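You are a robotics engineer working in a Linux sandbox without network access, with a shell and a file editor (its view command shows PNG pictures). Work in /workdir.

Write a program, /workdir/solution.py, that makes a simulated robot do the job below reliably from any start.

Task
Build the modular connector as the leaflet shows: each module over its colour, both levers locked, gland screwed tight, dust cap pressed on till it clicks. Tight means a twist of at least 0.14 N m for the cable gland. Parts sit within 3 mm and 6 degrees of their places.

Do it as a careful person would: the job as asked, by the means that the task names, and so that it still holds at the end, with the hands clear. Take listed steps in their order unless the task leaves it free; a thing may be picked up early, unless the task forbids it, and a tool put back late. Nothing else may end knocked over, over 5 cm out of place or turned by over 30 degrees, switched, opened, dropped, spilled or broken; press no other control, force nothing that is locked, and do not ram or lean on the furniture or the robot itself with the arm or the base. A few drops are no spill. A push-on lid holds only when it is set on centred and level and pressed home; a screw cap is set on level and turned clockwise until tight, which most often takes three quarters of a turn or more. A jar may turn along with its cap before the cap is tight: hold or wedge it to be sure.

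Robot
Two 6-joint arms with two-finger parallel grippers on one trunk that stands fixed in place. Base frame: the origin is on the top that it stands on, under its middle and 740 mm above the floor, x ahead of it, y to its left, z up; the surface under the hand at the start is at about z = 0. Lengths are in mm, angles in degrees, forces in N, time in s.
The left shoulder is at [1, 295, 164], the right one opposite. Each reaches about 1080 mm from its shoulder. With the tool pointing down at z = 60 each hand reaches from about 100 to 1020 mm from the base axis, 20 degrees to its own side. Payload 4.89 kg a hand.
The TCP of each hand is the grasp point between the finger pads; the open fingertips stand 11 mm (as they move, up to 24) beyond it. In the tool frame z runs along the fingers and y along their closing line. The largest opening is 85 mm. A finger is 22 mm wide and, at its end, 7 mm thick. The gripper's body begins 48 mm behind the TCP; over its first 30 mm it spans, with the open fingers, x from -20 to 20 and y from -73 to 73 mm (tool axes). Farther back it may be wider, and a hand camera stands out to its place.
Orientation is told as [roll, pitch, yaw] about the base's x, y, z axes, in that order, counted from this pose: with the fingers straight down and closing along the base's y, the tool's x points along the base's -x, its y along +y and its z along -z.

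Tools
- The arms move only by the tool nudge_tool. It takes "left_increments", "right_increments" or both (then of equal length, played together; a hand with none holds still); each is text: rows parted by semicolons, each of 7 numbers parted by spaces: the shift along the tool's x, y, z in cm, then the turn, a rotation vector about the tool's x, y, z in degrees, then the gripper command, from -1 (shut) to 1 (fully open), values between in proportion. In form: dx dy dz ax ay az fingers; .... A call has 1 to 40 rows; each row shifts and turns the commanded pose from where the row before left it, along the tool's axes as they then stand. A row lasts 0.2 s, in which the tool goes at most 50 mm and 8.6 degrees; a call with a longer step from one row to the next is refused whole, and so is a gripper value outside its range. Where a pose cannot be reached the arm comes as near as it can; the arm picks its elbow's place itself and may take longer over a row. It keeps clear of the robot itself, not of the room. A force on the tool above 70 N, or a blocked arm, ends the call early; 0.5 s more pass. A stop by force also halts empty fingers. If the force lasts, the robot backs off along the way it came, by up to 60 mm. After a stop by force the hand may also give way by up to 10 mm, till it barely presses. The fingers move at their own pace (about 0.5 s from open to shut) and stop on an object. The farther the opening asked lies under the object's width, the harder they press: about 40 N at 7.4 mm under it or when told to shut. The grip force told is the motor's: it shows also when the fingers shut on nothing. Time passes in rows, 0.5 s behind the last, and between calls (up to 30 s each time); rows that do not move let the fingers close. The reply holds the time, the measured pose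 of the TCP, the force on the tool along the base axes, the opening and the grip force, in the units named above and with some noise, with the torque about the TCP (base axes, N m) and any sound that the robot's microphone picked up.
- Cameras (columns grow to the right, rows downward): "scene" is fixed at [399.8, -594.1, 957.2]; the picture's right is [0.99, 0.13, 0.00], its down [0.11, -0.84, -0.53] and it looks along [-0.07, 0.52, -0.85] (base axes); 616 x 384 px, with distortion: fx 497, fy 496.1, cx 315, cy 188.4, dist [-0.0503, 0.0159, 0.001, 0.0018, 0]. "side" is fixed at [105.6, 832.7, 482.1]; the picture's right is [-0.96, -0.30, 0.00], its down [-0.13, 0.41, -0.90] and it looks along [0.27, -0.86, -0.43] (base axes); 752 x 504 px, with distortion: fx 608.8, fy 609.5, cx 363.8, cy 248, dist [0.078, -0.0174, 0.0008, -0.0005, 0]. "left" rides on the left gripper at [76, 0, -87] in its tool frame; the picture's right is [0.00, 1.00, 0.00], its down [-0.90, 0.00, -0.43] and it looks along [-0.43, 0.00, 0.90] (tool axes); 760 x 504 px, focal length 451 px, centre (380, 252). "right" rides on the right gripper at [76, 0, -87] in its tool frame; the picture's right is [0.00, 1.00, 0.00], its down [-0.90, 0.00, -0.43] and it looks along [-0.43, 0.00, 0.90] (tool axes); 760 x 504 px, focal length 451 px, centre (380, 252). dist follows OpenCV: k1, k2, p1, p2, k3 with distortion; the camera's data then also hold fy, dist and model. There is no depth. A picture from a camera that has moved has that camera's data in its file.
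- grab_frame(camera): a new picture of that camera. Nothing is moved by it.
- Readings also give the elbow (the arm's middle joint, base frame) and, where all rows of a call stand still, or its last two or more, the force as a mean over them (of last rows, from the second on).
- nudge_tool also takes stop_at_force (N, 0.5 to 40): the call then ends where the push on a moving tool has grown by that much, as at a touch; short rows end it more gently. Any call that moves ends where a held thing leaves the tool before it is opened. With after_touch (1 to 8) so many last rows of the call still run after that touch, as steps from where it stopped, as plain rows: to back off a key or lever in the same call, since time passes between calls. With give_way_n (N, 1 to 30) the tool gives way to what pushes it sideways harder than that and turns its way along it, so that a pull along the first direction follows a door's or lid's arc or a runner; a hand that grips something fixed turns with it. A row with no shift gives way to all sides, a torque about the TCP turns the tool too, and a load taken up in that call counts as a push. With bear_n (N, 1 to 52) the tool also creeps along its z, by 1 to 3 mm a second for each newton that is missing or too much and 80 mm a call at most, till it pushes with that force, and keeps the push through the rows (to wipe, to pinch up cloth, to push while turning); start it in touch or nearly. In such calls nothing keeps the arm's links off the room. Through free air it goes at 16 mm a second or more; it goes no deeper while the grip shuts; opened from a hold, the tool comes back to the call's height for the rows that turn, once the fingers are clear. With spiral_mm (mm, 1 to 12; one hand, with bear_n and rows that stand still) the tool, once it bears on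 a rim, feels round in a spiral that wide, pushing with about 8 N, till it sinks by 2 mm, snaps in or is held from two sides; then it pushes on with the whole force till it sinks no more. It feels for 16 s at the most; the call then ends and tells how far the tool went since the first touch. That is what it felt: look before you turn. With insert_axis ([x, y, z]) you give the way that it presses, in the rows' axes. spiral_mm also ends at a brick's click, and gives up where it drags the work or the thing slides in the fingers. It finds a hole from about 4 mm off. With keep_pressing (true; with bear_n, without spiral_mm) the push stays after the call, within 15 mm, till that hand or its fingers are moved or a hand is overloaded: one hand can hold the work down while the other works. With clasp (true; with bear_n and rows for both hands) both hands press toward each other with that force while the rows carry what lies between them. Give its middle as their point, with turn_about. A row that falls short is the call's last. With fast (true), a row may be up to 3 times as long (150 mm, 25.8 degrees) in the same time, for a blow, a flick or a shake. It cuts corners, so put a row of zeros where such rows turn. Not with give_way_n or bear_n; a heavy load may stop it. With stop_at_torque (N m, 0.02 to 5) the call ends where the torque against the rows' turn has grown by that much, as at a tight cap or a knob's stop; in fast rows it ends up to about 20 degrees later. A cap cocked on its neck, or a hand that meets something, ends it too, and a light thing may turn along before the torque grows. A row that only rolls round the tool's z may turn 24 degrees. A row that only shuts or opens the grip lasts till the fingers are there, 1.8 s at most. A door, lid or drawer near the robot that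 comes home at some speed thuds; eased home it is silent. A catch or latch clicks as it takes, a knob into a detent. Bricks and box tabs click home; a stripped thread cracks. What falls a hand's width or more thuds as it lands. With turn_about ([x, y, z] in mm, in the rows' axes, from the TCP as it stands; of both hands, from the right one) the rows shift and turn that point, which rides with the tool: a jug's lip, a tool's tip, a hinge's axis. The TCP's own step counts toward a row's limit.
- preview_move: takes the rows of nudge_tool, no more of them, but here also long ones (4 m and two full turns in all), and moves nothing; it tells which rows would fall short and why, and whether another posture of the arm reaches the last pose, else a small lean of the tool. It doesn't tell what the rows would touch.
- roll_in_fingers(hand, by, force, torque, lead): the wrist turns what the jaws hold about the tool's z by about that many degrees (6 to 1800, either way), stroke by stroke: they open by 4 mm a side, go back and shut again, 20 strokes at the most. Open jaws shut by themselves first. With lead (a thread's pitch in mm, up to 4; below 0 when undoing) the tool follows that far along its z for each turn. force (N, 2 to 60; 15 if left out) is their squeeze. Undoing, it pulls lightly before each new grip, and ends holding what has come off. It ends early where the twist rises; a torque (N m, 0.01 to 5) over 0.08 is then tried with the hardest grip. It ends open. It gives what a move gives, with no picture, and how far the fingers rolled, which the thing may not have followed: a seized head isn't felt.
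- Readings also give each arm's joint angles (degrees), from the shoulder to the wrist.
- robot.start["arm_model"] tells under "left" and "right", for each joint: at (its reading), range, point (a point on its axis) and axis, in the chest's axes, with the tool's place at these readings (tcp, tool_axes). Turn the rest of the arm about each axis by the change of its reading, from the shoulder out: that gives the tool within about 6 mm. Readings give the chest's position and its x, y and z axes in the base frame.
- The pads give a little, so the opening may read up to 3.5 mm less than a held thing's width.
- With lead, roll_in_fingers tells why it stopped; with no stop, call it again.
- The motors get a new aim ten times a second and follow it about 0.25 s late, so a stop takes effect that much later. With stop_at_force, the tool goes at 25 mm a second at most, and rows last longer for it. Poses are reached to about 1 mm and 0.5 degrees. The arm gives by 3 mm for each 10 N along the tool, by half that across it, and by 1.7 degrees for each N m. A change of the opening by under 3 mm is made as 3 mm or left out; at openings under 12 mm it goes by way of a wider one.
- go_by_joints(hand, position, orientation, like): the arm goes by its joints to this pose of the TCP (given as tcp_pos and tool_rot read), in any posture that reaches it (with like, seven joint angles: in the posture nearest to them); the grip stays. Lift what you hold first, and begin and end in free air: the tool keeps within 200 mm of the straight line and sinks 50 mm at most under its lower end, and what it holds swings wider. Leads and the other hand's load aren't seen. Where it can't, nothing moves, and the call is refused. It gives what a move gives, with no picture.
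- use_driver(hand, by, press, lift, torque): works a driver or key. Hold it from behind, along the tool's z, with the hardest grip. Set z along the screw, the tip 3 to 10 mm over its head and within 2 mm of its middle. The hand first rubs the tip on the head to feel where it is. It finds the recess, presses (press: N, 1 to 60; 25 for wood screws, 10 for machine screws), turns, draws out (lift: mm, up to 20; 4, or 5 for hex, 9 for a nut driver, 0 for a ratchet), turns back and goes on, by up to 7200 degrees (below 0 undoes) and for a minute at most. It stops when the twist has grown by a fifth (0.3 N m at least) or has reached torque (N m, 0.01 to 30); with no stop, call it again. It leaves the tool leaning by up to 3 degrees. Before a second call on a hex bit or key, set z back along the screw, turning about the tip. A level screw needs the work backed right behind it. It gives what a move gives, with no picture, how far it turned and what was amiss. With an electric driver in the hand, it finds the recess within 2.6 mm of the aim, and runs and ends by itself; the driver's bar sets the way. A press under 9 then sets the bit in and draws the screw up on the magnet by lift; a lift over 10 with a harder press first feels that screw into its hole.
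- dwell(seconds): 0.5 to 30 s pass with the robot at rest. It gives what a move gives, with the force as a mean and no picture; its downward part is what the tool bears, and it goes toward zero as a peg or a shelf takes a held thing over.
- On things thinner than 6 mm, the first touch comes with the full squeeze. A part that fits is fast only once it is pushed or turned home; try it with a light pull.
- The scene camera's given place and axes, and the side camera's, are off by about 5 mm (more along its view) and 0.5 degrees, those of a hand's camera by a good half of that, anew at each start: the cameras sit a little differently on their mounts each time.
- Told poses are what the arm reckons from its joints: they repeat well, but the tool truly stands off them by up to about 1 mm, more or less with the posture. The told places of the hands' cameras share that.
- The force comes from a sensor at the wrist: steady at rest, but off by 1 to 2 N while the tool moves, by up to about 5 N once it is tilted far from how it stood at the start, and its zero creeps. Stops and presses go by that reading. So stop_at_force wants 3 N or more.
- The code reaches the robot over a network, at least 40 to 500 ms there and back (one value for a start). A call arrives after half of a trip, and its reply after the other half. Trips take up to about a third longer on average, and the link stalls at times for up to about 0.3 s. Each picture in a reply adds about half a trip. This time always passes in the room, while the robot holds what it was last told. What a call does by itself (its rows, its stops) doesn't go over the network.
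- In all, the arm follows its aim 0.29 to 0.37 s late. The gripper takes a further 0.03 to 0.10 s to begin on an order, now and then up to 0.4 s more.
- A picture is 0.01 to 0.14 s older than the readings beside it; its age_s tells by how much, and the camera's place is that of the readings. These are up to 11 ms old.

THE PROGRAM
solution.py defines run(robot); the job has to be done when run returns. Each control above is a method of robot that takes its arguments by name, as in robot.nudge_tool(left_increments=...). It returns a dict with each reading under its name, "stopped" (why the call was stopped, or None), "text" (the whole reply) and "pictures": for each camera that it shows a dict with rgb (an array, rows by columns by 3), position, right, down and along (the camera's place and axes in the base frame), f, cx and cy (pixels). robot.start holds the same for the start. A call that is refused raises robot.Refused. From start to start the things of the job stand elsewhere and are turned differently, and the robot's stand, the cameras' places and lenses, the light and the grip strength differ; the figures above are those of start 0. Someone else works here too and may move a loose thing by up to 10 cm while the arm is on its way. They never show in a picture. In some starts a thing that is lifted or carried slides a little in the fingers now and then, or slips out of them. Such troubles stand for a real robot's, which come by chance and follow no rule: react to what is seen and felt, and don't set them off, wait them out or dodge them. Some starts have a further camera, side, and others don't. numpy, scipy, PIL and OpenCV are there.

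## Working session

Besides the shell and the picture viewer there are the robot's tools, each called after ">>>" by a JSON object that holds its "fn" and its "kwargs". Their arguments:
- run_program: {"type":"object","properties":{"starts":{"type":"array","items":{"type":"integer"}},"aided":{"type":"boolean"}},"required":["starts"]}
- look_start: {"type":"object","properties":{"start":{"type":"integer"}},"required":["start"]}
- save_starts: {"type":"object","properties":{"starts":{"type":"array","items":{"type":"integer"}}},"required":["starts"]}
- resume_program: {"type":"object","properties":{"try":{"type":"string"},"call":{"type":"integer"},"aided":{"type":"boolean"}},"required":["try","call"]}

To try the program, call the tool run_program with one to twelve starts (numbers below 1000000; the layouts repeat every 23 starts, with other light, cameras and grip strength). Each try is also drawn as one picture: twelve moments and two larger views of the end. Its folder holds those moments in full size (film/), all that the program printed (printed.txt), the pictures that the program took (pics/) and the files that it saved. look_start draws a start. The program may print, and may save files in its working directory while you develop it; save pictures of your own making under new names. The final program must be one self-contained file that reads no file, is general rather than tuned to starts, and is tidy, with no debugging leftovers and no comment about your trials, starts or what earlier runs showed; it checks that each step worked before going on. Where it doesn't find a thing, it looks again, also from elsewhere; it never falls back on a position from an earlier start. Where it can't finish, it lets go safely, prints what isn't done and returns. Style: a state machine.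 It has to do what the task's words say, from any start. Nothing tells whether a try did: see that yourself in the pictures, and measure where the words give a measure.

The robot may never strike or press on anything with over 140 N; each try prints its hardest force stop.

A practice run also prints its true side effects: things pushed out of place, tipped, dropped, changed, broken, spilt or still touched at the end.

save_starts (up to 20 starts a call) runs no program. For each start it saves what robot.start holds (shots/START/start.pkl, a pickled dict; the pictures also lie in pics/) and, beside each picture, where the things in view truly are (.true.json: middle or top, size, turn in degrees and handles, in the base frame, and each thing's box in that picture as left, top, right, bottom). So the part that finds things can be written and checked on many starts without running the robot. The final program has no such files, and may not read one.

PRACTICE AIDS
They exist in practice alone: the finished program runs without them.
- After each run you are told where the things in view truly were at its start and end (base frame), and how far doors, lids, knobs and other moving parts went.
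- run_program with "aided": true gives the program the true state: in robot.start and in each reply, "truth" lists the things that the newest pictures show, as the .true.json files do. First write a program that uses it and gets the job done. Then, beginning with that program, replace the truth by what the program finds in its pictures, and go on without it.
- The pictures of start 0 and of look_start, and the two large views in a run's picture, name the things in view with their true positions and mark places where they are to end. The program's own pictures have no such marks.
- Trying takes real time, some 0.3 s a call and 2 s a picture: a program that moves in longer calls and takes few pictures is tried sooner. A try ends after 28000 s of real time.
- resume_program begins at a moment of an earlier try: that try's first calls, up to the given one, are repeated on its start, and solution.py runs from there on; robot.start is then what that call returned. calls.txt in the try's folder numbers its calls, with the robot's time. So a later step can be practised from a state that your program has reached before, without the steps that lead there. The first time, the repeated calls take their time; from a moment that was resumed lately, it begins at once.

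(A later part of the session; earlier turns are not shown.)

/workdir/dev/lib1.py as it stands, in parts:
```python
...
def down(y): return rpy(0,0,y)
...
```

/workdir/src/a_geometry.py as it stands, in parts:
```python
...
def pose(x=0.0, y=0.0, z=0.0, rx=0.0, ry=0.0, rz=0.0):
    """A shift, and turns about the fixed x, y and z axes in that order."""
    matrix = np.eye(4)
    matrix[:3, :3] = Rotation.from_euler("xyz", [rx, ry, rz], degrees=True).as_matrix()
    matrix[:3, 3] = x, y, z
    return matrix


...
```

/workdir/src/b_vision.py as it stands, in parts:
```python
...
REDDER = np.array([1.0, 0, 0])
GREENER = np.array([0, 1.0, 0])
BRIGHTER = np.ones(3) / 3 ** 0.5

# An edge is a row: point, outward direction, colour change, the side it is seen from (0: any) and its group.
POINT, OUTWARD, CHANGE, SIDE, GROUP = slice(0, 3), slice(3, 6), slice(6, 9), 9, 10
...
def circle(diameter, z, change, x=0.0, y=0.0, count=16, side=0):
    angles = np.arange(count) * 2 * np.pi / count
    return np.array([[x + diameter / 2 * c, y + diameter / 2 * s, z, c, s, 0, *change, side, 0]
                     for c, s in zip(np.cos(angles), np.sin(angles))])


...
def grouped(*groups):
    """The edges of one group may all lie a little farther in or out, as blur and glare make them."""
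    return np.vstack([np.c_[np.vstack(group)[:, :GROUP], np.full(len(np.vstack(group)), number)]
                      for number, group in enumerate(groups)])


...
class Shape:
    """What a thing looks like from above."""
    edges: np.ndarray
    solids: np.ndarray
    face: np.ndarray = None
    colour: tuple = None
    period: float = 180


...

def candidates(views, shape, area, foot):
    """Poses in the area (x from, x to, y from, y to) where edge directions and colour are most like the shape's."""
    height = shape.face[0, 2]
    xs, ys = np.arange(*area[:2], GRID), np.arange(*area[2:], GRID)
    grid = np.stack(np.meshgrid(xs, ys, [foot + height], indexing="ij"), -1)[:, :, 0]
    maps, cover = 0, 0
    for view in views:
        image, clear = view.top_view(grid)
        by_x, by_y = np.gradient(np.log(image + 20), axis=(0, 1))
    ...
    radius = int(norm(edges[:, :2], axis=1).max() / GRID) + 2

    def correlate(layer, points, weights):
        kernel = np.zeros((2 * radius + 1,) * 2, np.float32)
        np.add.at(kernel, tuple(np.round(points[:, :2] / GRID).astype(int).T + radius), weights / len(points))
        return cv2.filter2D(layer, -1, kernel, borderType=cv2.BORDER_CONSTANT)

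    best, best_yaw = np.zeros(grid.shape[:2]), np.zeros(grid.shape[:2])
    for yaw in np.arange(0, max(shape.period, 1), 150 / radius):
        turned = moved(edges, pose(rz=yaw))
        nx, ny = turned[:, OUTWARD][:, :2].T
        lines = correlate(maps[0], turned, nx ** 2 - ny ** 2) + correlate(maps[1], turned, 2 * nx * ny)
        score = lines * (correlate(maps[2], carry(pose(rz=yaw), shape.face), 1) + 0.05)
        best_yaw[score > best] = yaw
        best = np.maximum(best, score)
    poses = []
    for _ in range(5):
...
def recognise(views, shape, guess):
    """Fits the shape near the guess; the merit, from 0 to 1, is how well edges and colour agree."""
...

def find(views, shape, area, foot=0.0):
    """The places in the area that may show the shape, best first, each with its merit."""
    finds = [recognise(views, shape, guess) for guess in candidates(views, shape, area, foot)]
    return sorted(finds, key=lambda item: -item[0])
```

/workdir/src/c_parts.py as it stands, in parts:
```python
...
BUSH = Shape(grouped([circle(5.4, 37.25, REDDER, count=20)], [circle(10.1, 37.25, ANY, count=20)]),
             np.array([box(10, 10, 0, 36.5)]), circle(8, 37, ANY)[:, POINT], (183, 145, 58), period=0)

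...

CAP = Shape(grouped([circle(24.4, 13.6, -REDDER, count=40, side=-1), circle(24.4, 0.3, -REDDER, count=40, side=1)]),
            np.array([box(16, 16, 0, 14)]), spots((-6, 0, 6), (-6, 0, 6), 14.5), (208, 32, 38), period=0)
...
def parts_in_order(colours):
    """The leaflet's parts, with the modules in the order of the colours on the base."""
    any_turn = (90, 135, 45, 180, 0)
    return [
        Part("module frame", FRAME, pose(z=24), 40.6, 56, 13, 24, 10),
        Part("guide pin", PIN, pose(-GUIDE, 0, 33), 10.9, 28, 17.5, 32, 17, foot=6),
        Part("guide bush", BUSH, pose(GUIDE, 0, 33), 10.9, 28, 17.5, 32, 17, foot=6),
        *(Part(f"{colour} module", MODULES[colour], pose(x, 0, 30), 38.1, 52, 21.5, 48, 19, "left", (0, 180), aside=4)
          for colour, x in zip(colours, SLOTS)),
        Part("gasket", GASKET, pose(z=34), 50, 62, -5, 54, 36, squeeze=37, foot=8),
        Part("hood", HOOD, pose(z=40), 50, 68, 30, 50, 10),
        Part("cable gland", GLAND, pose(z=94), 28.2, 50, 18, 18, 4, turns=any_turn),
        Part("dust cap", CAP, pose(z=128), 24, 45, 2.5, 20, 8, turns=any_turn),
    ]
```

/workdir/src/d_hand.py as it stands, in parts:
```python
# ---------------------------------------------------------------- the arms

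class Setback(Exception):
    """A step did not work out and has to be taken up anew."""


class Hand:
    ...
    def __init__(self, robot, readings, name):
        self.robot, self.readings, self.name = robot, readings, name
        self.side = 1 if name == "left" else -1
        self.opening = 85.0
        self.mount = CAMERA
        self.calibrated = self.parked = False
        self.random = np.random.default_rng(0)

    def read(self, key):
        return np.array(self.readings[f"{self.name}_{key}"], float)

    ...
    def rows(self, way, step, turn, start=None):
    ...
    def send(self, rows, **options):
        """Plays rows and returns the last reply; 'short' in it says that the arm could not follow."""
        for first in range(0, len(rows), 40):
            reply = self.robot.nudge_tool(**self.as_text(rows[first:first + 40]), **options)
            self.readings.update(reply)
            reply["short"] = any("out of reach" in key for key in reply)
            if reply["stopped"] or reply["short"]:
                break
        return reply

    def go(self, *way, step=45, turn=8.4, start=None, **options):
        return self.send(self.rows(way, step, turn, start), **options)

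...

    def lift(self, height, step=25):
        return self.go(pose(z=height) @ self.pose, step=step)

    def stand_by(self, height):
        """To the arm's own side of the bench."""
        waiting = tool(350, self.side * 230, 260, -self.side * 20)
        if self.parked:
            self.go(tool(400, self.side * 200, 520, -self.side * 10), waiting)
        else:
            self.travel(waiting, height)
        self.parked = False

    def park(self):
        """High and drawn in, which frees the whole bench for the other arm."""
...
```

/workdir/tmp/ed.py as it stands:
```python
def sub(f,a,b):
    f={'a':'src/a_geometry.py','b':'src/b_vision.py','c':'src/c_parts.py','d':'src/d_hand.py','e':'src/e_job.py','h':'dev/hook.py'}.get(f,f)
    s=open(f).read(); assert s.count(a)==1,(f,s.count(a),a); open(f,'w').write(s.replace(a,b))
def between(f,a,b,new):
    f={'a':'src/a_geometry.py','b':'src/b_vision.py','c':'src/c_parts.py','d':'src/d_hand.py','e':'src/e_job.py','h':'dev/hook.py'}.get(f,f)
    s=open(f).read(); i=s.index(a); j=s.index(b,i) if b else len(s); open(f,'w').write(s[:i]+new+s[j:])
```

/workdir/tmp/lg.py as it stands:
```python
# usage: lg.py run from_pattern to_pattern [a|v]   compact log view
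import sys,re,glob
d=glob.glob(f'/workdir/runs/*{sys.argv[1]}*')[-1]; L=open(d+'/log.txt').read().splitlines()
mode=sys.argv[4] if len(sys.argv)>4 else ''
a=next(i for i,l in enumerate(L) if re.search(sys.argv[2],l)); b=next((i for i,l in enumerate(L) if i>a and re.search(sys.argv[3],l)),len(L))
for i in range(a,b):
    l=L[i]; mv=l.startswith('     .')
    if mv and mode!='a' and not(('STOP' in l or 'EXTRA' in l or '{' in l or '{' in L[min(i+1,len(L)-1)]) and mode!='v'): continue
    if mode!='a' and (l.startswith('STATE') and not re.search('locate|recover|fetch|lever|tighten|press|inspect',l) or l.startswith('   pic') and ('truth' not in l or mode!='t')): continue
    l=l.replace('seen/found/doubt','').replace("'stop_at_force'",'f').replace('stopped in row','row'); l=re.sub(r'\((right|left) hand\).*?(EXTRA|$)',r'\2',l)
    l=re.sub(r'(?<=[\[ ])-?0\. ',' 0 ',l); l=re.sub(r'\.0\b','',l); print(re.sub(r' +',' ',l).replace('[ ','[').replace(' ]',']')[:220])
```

```bash
cd /workdir && head -c 3500 runs/020_start0/log.txt; echo ......; head -c 5000 runs/021_start0/log.txt
```

```text
roll 627.2 [239.4, -84.0, 131.7] [-0.7, 0.4, 28.3] F [0.3, 0.6, 0.4] T [-0.08, 0.05, 0.04] w 48.0 0.1
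: [[1.0, 0.0, 0.0], [0.0, 1.0, 0.0], [0.0, 0.0, 1.0]]
fingers rolled: 198.0
strokes: 4
stopped: the twist at the wrist rose to the torque asked for
   truth cable gland [239.0, -84.0, 112.0] -123.0 0 [89.0, 136.0]
   truth connector hood [239.0, -84.0, 69.0] -115.0 0 [40.0, 98.0]
   truth base housing [239.0, -84.0, 17.0] -115.0 0 [0.0, 34.0]
regrip 628.9 [239.4, -84.0, 131.9] [-0.7, 0.4, 28.3] F [-0.2, 0.2, 0.6] T [-0.02, 0.01, 0.03] w 28.2 39.5
turn 0 630.7 [239.4, -84.0, 131.9] [-0.7, 0.4, 26.7] F [0.0, 0.0, 0.2] T [0.02, 0.03, 0.27] w 28.2 39.2
turn 1 632.5 [239.3, -84.0, 131.9] [-0.6, 0.4, 24.6] F [-0.7, 0.3, 0.4] T [-0.02, -0.07, 0.31] w 28.2 39.5
turn 2 634.3 [239.3, -83.9, 131.9] [-0.6, 0.4, 22.6] F [-0.4, 0.4, 0.1] T [-0.06, -0.05, 0.32] w 28.2 39.5
turn 3 636.1 [239.3, -83.8, 131.9] [-0.6, 0.4, 20.7] F [-0.2, 0.0, 0.1] T [-0.01, -0.03, 0.29] w 28.2 39.5
turn 4 637.9 [239.2, -83.8, 131.9] [-0.6, 0.4, 18.7] F [-0.1, 0.0, 0.2] T [0.01, -0.01, 0.3] w 28.2 39.3
turn 5 639.7 [239.1, -83.9, 131.9] [-0.7, 0.4, 16.6] F [0.5, 0.2, 0.2] T [-0.06, 0.08, 0.3] w 28.2 39.8
turn 6 641.5 [238.9, -83.9, 131.9] [-0.7, 0.3, 14.8] F [-0.2, -0.6, 0.6] T [-0.06, 0.13, 0.32] w 28.2 39.4
turn 7 643.3 [239.0, -84.2, 131.9] [-0.6, 0.4, 12.7] F [-0.1, 0.0, 0.5] T [0.04, 0.08, 0.31] w 28.2 39.1
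   truth cable gland [238.0, -84.0, 112.0] -138.0 0 [89.0, 136.0]
   truth connector hood [238.0, -84.0, 69.0] -130.0 0 [40.0, 98.0]
   truth base housing [238.0, -84.0, 17.0] -129.0 0 [0.0, 34.0]
found cap [335.61  25.06  -0.07] (336, 26, 0)
   exact 0 [-0.11 -0.06 -0.17] 0.19 [[-0.1], [-0.1]]
gripped 655.1 [335.8, 25.0, 28.7] [-0.1, -0.3, 0.1] F [-0.8, 0.3, 0.8] T [-0.04, -0.1, 0.02] w 24.0 40.4
lifted 657.7 [335.7, 25.1, 198.3] [0.0, 0.1, 0.1] F [-0.2, 0.5, 0.1] T [-0.09, -0.04, 0.01] w 24.0 40.1
   truth dust cap [335.0, 25.0, 177.0] -87.0 0 [170.0, 185.0]
[239.02 -84.66   1.31]
   exact 0 [ 0.08  0.06 -0.27] 0.21 [[0.1], [0.1]]
   STOP stopped in row 8 (right hand): the force on the tool changed
touch 28.569230769230767 664.4 [238.8, -84.8, 157.4] [0.1, -0.2, 27.1] F [-0.5, 0.4, 1.5] T [-0.01, -0.07, 0.05] w 24.0 40.3
   truth cable gland [238.0, -84.0, 112.0] -138.0 0 [89.0, 136.0]
   truth dust cap [239.0, -84.0, 136.0] -60.0 0 [128.0, 143.0]
   STOP stopped in row 6 (right hand): the force on the tool changed
top 670.5 [239.1, -84.6, 166.4] [0.1, -0.2, 27.1] F [-0.4, 0.9, 1.6] T [-0.09, -0.1, 0.03] w 0.0 29.7
press 10 672.5 [239.4, -84.1, 166.0] [0.1, -0.2, 27.2] F [-1.9, -1.0, 11.2] T [-0.07, 0.0, 0.04] w 0.0 30.2
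press 15 674.5 [239.9, -84.4, 166.0] [0.2, -0.2, 27.2] F [-2.3, 0.3, 13.9] T [-0.06, 0.01, 0.03] w 0.0 30.4
   EXTRA {'heard': 'snap'}
press 20 676.5 [239.6, -84.5, 164.8] [0.2, -0.2, 27.2] F [-3.5, -0.8, 19.7] T [-0.11, 0.15, 0.03] w 0.0 29.8
press 25 678.5 [239.6, -84.1, 164.7] [0.2, -0.4, 27.2] F [-1.7, -0.6, 23.5] T [-0.06, 0.02, 0.05] w 0.0 29.6
press 30 680.5 [239.8, -84.1, 164.6] [0.2, -0.4, 27.2] F [-3.3, -1.6, 31.5] T [-0.15, 0.08, 0.06] w 0.0 30.0
press 40 682.5 [239.9, -84.0, 164.4] [0.2, -0.4, 27.2] F [-5.2, -3.8, 42.4] T [-0.16, 0.15, 0.07] w 0.0 29.7
press 48 684.5 [240.2, -83.8, 164.3] [0.2, -0.4, 27.2] F [-6.2, -4.7, 47.7] T [-0.18, 0.15, 0.07] w 0.0 30.8
after 686.1 [240.3, -83.7, 164.4] [0.2, -0.4, 27.2] F [-5.7, -4.8, 47.8] T [-0.15, 0.19, 0.07] w 0.0 30.0
zero rows 687.3 [240.3, -83.7, 164.4] [0.2, -0.4, 27.2] F [-5.7, -4.5, 4......
grip 604.8 [239.9, -84.1, 135.6] [-0.3, 0.5, 135.9] F [-0.3, 0.3, 0.6] T [-0.05, -0.07, 0.01] w 28.5 39.6
turn 608.6 [240.2, -83.5, 134.8] [-0.5, -0.3, 45.8] F [-1.2, -3.0, 20.9] T [-0.2, 0.09, 0.06] w 28.2 39.8
turn 0 610.2 [240.1, -83.6, 134.8] [-0.4, -0.4, 42.8] F [-1.5, 0.4, 20.8] T [-0.19, 0.09, 0.1] w 28.2 39.2
turn 1 611.8 [240.1, -83.7, 134.8] [-0.4, -0.5, 39.9] F [-1.2, 0.4, 18.6] T [-0.11, 0.05, 0.12] w 28.2 39.7
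turn 2 613.4 [240.4, -83.5, 134.8] [-0.3, -0.3, 37.1] F [-2.3, 0.1, 18.3] T [-0.17, -0.13, 0.14] w 28.2 39.9
turn 3 615.0 [240.2, -83.5, 134.8] [-0.4, -0.4, 34.1] F [-0.8, -2.7, 18.5] T [-0.12, 0.02, 0.17] w 28.2 39.4
turn 4 616.6 [240.1, -83.6, 134.7] [-0.4, -0.5, 31.2] F [-1.9, 0.0, 20.7] T [-0.17, 0.02, 0.18] w 28.2 40.2
turn 5 618.2 [240.1, -83.6, 134.7] [-0.3, -0.5, 28.3] F [-1.6, 0.3, 18.2] T [-0.1, -0.04, 0.2] w 28.2 40.0
turn 6 619.8 [240.3, -83.4, 134.6] [-0.3, -0.4, 25.0] F [-4.2, -2.9, 21.9] T [-0.26, 0.03, 0.26] w 28.2 39.7
   truth cable gland [240.0, -83.0, 112.0] -65.0 0 [89.0, 135.0]
   truth base housing [239.0, -83.0, 17.0] -64.0 0 [0.0, 34.0]
turn 7 621.6 [240.2, -83.6, 134.6] [-0.2, -0.5, 22.2] F [-2.3, 0.4, 21.4] T [-0.22, 0.0, 0.26] w 28.2 40.1
   truth cable gland [240.0, -83.0, 112.0] -68.0 0 [89.0, 135.0]
   truth base housing [239.0, -83.0, 17.0] -64.0 0 [0.0, 34.0]
turn 8 623.4 [240.1, -83.7, 134.6] [-0.2, -0.6, 19.0] F [-1.4, 0.4, 18.2] T [-0.1, -0.07, 0.25] w 28.2 39.8
   truth cable gland [240.0, -83.0, 112.0] -71.0 0 [89.0, 135.0]
   truth base housing [239.0, -83.0, 17.0] -64.0 0 [0.0, 34.0]
turn 9 625.2 [240.6, -83.2, 134.4] [-0.1, -0.4, 17.0] F [-1.8, -0.8, 21.1] T [-0.14, 0.05, 0.69] w 28.5 39.6
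   truth cable gland [241.0, -83.0, 112.0] -72.0 0 [89.0, 135.0]
   truth base housing [240.0, -82.0, 17.0] -64.0 0 [0.0, 34.0]
turn 10 627.0 [240.5, -83.2, 134.4] [-0.1, -0.6, 14.2] F [-1.5, -0.7, 20.8] T [-0.06, 0.01, 0.78] w 28.5 40.0
   truth cable gland [241.0, -83.0, 112.0] -75.0 0 [89.0, 135.0]
   truth base housing [240.0, -82.0, 17.0] -66.0 0 [0.0, 34.0]
turn 11 628.8 [241.0, -82.9, 134.5] [0.1, -0.4, 11.3] F [-1.3, -0.3, 20.7] T [-0.12, -0.11, 0.79] w 28.5 39.8
   truth cable gland [241.0, -82.0, 112.0] -77.0 0 [89.0, 135.0]
   truth base housing [241.0, -82.0, 17.0] -69.0 0 [0.0, 34.0]
turn 12 630.5 [241.4, -82.9, 134.5] [0.1, -0.5, 8.1] F [-0.3, 0.3, 20.3] T [-0.16, -0.11, 0.84] w 28.5 40.3
   truth cable gland [241.0, -82.0, 112.0] -80.0 0 [89.0, 135.0]
   truth base housing [241.0, -82.0, 17.0] -72.0 0 [0.0, 34.0]
```

```bash
cd /workdir && cat runs/031_start50/log.txt | cut -c1-600; python3 tmp/lg.py 030_start49 'STATE lock_lever' 'STATE locate:cable' a | cut -c1-170 | head -42
```

```text
push15 372.5 [ 226.2 -140.7   85.5] [ 0.7  1.3 -0.7] 38.0 None
again 377.2 [ 226.9 -141.6   92.5] [-0.7  0.2  0.4] 38.0 stopped in row 9 (left hand): the force on the tool changed by as much as was asked; the commanded pose now lies on the row's line, as far along as the tool got
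spiral 381.2 [ 227.5 -141.1   73.7] [-0.3  0.1  0.8] 38.0 , -6.6, 0.0, 51.9, 45.3, 90.0, 0.0]
right_elbow: [17.9, -446.1, 586.0]
left joints allow a turn about the tool's z of: [120.0, -230.0]
the left tool went since the first touch: [0.5, 0.2, -18.7]
chest position: [-0.1, -0.1, 164.1]
chest axes: [[1.0, 0.0, 0.0], [0.0, 1.0, 0.0], [0.0, 0.0, 1.0]]
stopped in row 10 (left hand): it sank and bears again, or is held from two sides; the commanded pose is now the measured one
again 387.1 [ 227.6 -141.    74.1] [-0.6  0.3  0.4] 38.0 stopped in row 14 (left hand): the force on the tool changed by as much as was asked; the commanded pose now lies on the row's line, as far along as the tool got
off 1.2 0 392.3 [ 227.7 -140.1   92.7] [-0.2  0.2 -1. ] 38.0 stopped in row 11 (left hand): the force on the tool changed by as much as was asked; the commanded pose now lies on the row's line, as far along as the tool got
S 410.9 [ 225.9 -141.    72.4] [ 1.3 -3.8  6.9] 38.0 None
off 0 1.5 415.9 [ 228.8 -141.3   92.2] [-0.6  0.3  0.5] 38.0 stopped in row 11 (left hand): the force on the tool changed by as much as was asked; the commanded pose now lies on the row's line, as far along as the tool got
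S 424.1 [ 225.2 -140.3   72.1] [-0.8  0.2  0.7] 38.0 stopped in row 3 (left hand): it sank and bears again, or is held from two sides; the commanded pose is now the measured one
off -1.2 -1.2 429.2 [ 225.6 -141.3   90.7] [-0.2  0.4  0.8] 38.0 stopped in row 11 (left hand): the force on the tool changed by as much as was asked; the commanded pose now lies on the row's line, as far along as the tool got
S 433.2 [ 225.8 -141.    72.1] [ 0.7 -0.5  0.3] 38.0 stopped in row 3 (left hand): it sank and bears again, or is held from two sides; the commanded pose is now the measured one
STATE lock_lever:hood call 366 t 417.5
 . 368 420.8 r [350.2,-230.3,259.2] [0.3,0.1,20] [-0.6,0.9,0.3] T 0 w 85.3 0 
 . 369 423.8 l [349.5,230.4,259.5] [0.1,0.1,-20.2] [-0.1,0.5,-0.5] T 0.01 w 85 0.1 
 . 371 427.1 l [212,69.1,169.7] [-0.1,-15.2,-81.1] [-1,0.9,-0.2] T 0.04 w 79.9 0.1 
 pic 78 call 372 truth [233, -66, 69] -82 tilt 0 in tool [-105.5 0.1 133.]
 <genexpr> #78 d [0.82 0.89 0 0 0 -0.09] at [233.33 -66.2 0 -81.39] [1. 0.62 0.18]
 <genexpr> #78 d [0.82 0.89 0 0 0 -0.09] at [233.33 -66.2 0 -81.39] [1. 0.62 0.18]
 . 374 431.2 r [229.2,-37.8,134.6] [0,-11.8,98.6] [0.2,-0.3,-0.9] T 0.04 w 0 22.6 
 . 375 433 r [229.3,-35.3,123.5] [-0.1,-11.8,98.5] [0.5,0,1.1] T 0.03 w 0 17.9 {f: 5} STOP row 6 
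 . 376 434.8 r [229.8,-34.2,123.1] [-0.2,-11.3,98.5] [-4.1,-10.9,38.3] T 0.01 w 0 18 {'bear_n': 40, 'keep_pressing': True} 
 . 377 436.3 l [216.9,43.6,72.9] [-0.1,-15.2,-81.1] [-1,0.7,-0.5] T 0.06 w 79.9 0.1 
 . 378 438.9 l [218.2,30.5,25] [0.2,-14.9,-81.7] [-1.1,0.7,-0.8] T 0.05 w 79.9 0 {f: 10} 
 . 379 440.7 l [218.2,30.5,25.3] [0.3,-14.9,-81.7] [0,1.3,-0.5] T 0.01 w 56.9 28 
 . 380 442.2 l [218.2,31.1,36.6] [0.1,-14.4,-81.7] [-0.7,3.3,-8.3] T 0.02 w 56.9 27.2 {f: 30} 
 . 381 443.6 l [218.5,29.8,44.4] [0.1,-14.3,-81.6] [0.7,6.3,-7.8] T 0.02 w 56.9 28.3 {f: 30} 
 . 382 445.1 l [219,27.8,49.6] [0.1,-14.2,-81.7] [-1.4,8.4,-7.6] T 0 w 56.9 27.3 {f: 30} 
 . 383 446.5 l [219.4,25.5,55] [0.2,-14.2,-81.7] [-2.4,9.8,-5.6] T 0.03 w 56.9 27.6 {f: 30} 
 . 384 448 l [219.9,22.9,59.6] [0.2,-14.2,-81.7] [-0.7,8.4,-5.2] T -0.02 w 56.9 27.5 {f: 30} 
 . 385 449.4 l [220.7,17.7,65.8] [0.2,-14.6,-81.7] [-2,5.4,0] T 0.02 w 56.9 27.7 {f: 30} 
 . 386 450.9 l [220.8,17.2,66.2] [0.2,-14.2,-81.7] [-1.6,12.1,-2.5] T -0.02 w 56.9 28.1 {f: 30} 
 . 387 452.3 l [220.9,16.8,65.9] [0.2,-14,-81.7] [-0.6,19.2,-7.6] T -0.01 w 56.9 28.3 {f: 30} 
 . 388 453.2 l [220.9,16.8,65.9] [0.2,-14.4,-81.7] [-0.3,7.3,-2] T 0.02 w 56.9 27.7 
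 . 389 454.4 l [220.7,15.2,66.1] [0.1,-14.9,-81.7] [-0.4,0.8,0] T 0.02 w 79.9 0 
 . 390 455.9 r [230.2,-44.7,167.6] [-0.3,-12.2,98.5] [0.6,-0.2,-0.9] T -0.01 w 0 23.4 
 . 392 459.8 r [351,-229.7,259.3] [-0.2,0,20.1] [-0.8,0.8,0.5] T 0.02 w 85.3 0 
 . 393 461.4 l [215.7,43.9,173] [0.1,-15,-81.7] [-1.1,-0.1,-1.1] T 0.04 w 80.3 0.2 
 pic 79 call 394 truth [233, -63, 69] -82 tilt 0 in tool [-77.7 1.5 128.5]
STATE next:hood call 394 t 461.4
STATE lock_lever:hood call 394 t 461.4
 . 396 462.8 r [350,-230,260.5] [0.3,0.1,20.1] [-0.5,0.7,0.8] T 0 w 85.3 0 
 . 398 465.9 l [351.2,229.9,259.6] [0,0.2,-20] [-0.8,0.5,-0.3] T 0 w 79.9 0 
 . 400 469.6 r [253.9,-201.3,169.6] [-0.1,-14.9,98.6] [-0.4,-0.1,-0.2] T 0 w 80.3 0 
 pic 80 call 401 truth [233, -63, 69] -82 tilt 0 in tool [-109.3 0.2 133.2]
 <genexpr> #80 d [-2.65 -0.36 0 0 0 0.12] at [232.58 -63.63 0 -81.27] [1. 0.7 0.16]
 <genexpr> #80 d [-2.65 -0.36 0 0 0 0.12] at [232.58 -63.63 0 -81.27] [1. 0.7 0.16]
 . 403 473.1 l [236.6,-92.3,134.6] [0.1,-11.7,-81.3] [-1.1,0.3,-0.2] T 0.04 w 0 22.1 
 . 404 474.9 l [238.1,-94.5,123.6] [0.2,-12.1,-81.3] [-0.8,1,0.8] T 0.04 w 0 22 {f: 5} STOP row 6 
 . 405 476.7 l [238.6,-95.5,123] [0.1,-11.9,-81.2] [-4.8,12.8,36.3] T 0.02 w 0 18.3 {'bear_n': 40, 'keep_pressing': True} 
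 . 406 478.2 r [249.2,-173,72.9] [0.1,-14.8,98.5] [0.4,0.2,-0.1] T 0 w 80.3 0.1 
 . 407 480.8 r [247.5,-160.3,25.1] [0.1,-15.3,99] [-0.2,0,0.3] T -0.03 w 80.3 0 {f: 10} 
 . 408 482.2 r [247.1,-160.6,25.7] [0.3,-15.3,99] [-0.7,0,2.4] T 0 w 56.9 27.6 
 . 409 483.7 r [247,-160.7,36.3] [0.7,-14.7,98.6] [0.6,-4.5,-8.7] T -0.2 w 56.9 28 {f: 30} 
```

```bash
cd /workdir && grep -h "left the\|thud\|leaves" runs/*/log.txt | cut -c1-330 | head -8; grep -ho "'heard': '[^']*'" runs/*/log.txt | sort | uniq -c; grep -ho "STOP .*" runs/*/log.txt | sed 's/row [0-9]*//; s/EXTRA.*//' | sort | uniq -c; grep -h "left the\|held" runs/*/calls.txt | head -3 | cut -c1-400
```

```text
     . 262 304.4 l [278.7,-161.4,152.8] [0.3,0.0,-107.6] [-0.7,-0.1,0.1] T 0.0 w 0.0 24.4  STOP stopped in row 5 (left hand): the held t EXTRA {'heard': 'thud'}
lift [302.5 116.3  22.3] [0.2 1.  0.3] 40.5 0.7 stopped in row 1 (right hand): the held thing left the tool; the commanded pose is now the measured one ([303.0, 116.0, 11.0], -10.0, 0)
     . 459 723.8 r [258.5,-59.0,121.8] [-0.2,0.1,161.7] [0.9,0.8,2.3] T 0.04 w 30.4 20.4  STOP stopped in row 1 (right hand): the held thing left the tool; the commanded  
      1 'heard': 'pop'
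      7 'heard': 'snap'
      1 'heard': 'thud'
     17 STOP stopped in  (left hand): the force
     28 STOP stopped in  (left hand): the force 
      4 STOP stopped in  (left hand): the force  
      4 STOP stopped in  (left hand): the force on the tool changed
     57 STOP stopped in  (left hand): the force on the tool changed by as much as  
     10 STOP stopped in  (left hand): the force on the tool changed by as much as w 
      1 STOP stopped in  (left hand): the force on the tool changed by as much as was asked; the commanded pose now li
      1 STOP stopped in  (left hand): the held t 
      1 STOP stopped in  (left hand): the torque grew by the amount 
      4 STOP stopped in  (right hand): the forc
     14 STOP stopped in  (right hand): the forc 
      6 STOP stopped in  (right hand): the force
      4 STOP stopped in  (right hand): the force 
      4 STOP stopped in  (right hand): the force on the tool changed
     27 STOP stopped in  (right hand): the force on the tool changed by as much as 
     25 STOP stopped in  (right hand): the force on the tool changed by as much as  
      2 STOP stopped in  (right hand): the force on the tool changed by as much as was asked; the commanded pose now 
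      2 STOP stopped in  (right hand): the force on the tool changed by as much as was asked; the commanded pose now l
      2 STOP stopped in  (right hand): the held  
      1 STOP stopped in  (right hand): the held thing left the tool; the commanded  
      1 STOP stopped in  (right hand): the torque grew by the amount asked; the co 
      6 STOP stopped in  (right hand): the torque grew by the amount asked; the com 
```

```bash
cd /workdir && cat > tmp/p1.py <<'EOF'
exec(open('tmp/ed.py').read())
# vision: heading in find
sub('b','def candidates(views, shape, area, foot):','def candidates(views, shape, area, foot, heading):')
sub('b','for yaw in np.arange(0, max(shape.period, 1), 150 / radius):','for yaw in heading + np.arange(-90, 90, 150 / radius) if shape.turned else [0]:')
sub('b','''def find(views, shape, area, foot=0.0):
    """The places in the area that may show the shape, best first, each with its merit."""
    finds = [recognise(views, shape, guess) for guess in candidates(views, shape, area, foot)]''',
'''def find(views, shape, area, foot, heading):
    """The places in the area that may show the shape, best first, each with its merit.

    Of the two ways round in which a thing looks alike, each is the one nearer to the heading.
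    """
    finds = [recognise(views, shape, guess) for guess in candidates(views, shape, area, foot, heading)]''')
sub('b','    period: float = 180\n','    round: bool = False\n')
sub('b','for yaw in heading + np.arange(-90, 90, 150 / radius) if shape.turned else [0]:','for yaw in [0] if shape.round else heading + np.arange(-90, 90, 150 / radius):')
s=open('src/c_parts.py').read().replace('period=0','round=True'); open('src/c_parts.py','w').write(s)
sub('c','CAP = Shape(grouped([circle(24.4, 13.6, -REDDER, count=40, side=-1), circle(24.4, 0.3, -REDDER, count=40, side=1)]),',
 'CAP = Shape(grouped([circle(23.8, 14, LESS_RED, count=40, side=-1), circle(23.6, 0.3, LESS_RED, count=40, side=1)]),')
sub('b','BRIGHTER = np.ones(3) / 3 ** 0.5\n','BRIGHTER = np.ones(3) / 3 ** 0.5\nLESS_RED = np.array([-1, 1, 0]) / 2 ** 0.5\n')
sub('c','pose(x, 0, 30), 38.1, 52, 21.5, 48, 19,','pose(x, 0, 30), 38.1, 52, 21.5, 40, 19,')
# hand
sub('d','''        self.calibrated = self.parked = False
''','''        self.calibrated = self.parked = self.holding = False
        self.heard = ""
''')
sub('d','''            reply["short"] = any(''','''            self.heard += str(reply.get("heard", ""))
            if self.holding and "left the tool" in (reply["stopped"] or ""):
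                self.holding = False
                raise Setback("it slipped out of the fingers")
            reply["short"] = any(''')
sub('d','''    def lift(self, height, step=25):
        return self.go(pose(z=height) @ self.pose, step=step)
''','''    def lift(self, height, step=25):
        return self.go(pose(z=height) @ self.pose, step=step)

    def press(self, force, turn=0.0, rows=6, **options):
        """Bears along the fingers with that force, and turns clockwise by so much in each row."""
        still = self.rows([self.pose], 1, 1)[0]
        turning = [[0, 0, 0, 0, 0, turn, still[-1]]] * rows
        return self.send(turning + [still] * 3 if turn else turning, bear_n=force, **options)

    def ease(self):
        """Takes the spring out of an arm that presses down."""
        self.lift(max(self.read("ft_force")[2], 0) * GIVE)
''')
sub('d','''class Setback(Exception):''','''GIVE = 0.3  # mm by which the arm yields to each newton


class Setback(Exception):''')
sub('d','# ---------------------------------------------------------------- the arms\n','\n\n# ---------------------------------------------------------------- the arms\n')
EOF
python3 tmp/p1.py && grep -n "period" src/*.py
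```

```text
src/a_geometry.py:36:def wrap(angle, period=360.0):
src/a_geometry.py:37:    return (angle + period / 2) % period - period / 2
src/e_job.py:138:        landmarks = [part for part in self.seated if part.shape.period and part.shape is not GASKET]
src/e_job.py:157:        return place if place is None or part.shape.period else with_yaw(place, 0)
src/e_job.py:282:        turn = wrap(yaw_of(DOWN @ hold), 90) if self.part.shape.period else 0
src/e_job.py:311:            spot = pose(x, y, rz=yaw_of(self.base) if part.shape.period else 0)
src/e_job.py:343:        slack = (5, 1, 5, 1, 5, 1) if part.shape.period else (5, 1, 0.5, 0, 0, 0)
src/e_job.py:373:        corners = spots((-60, 60) if part.long else [0], (-15, 15) if part.shape.period else [0], part.entry - part.hover)
```

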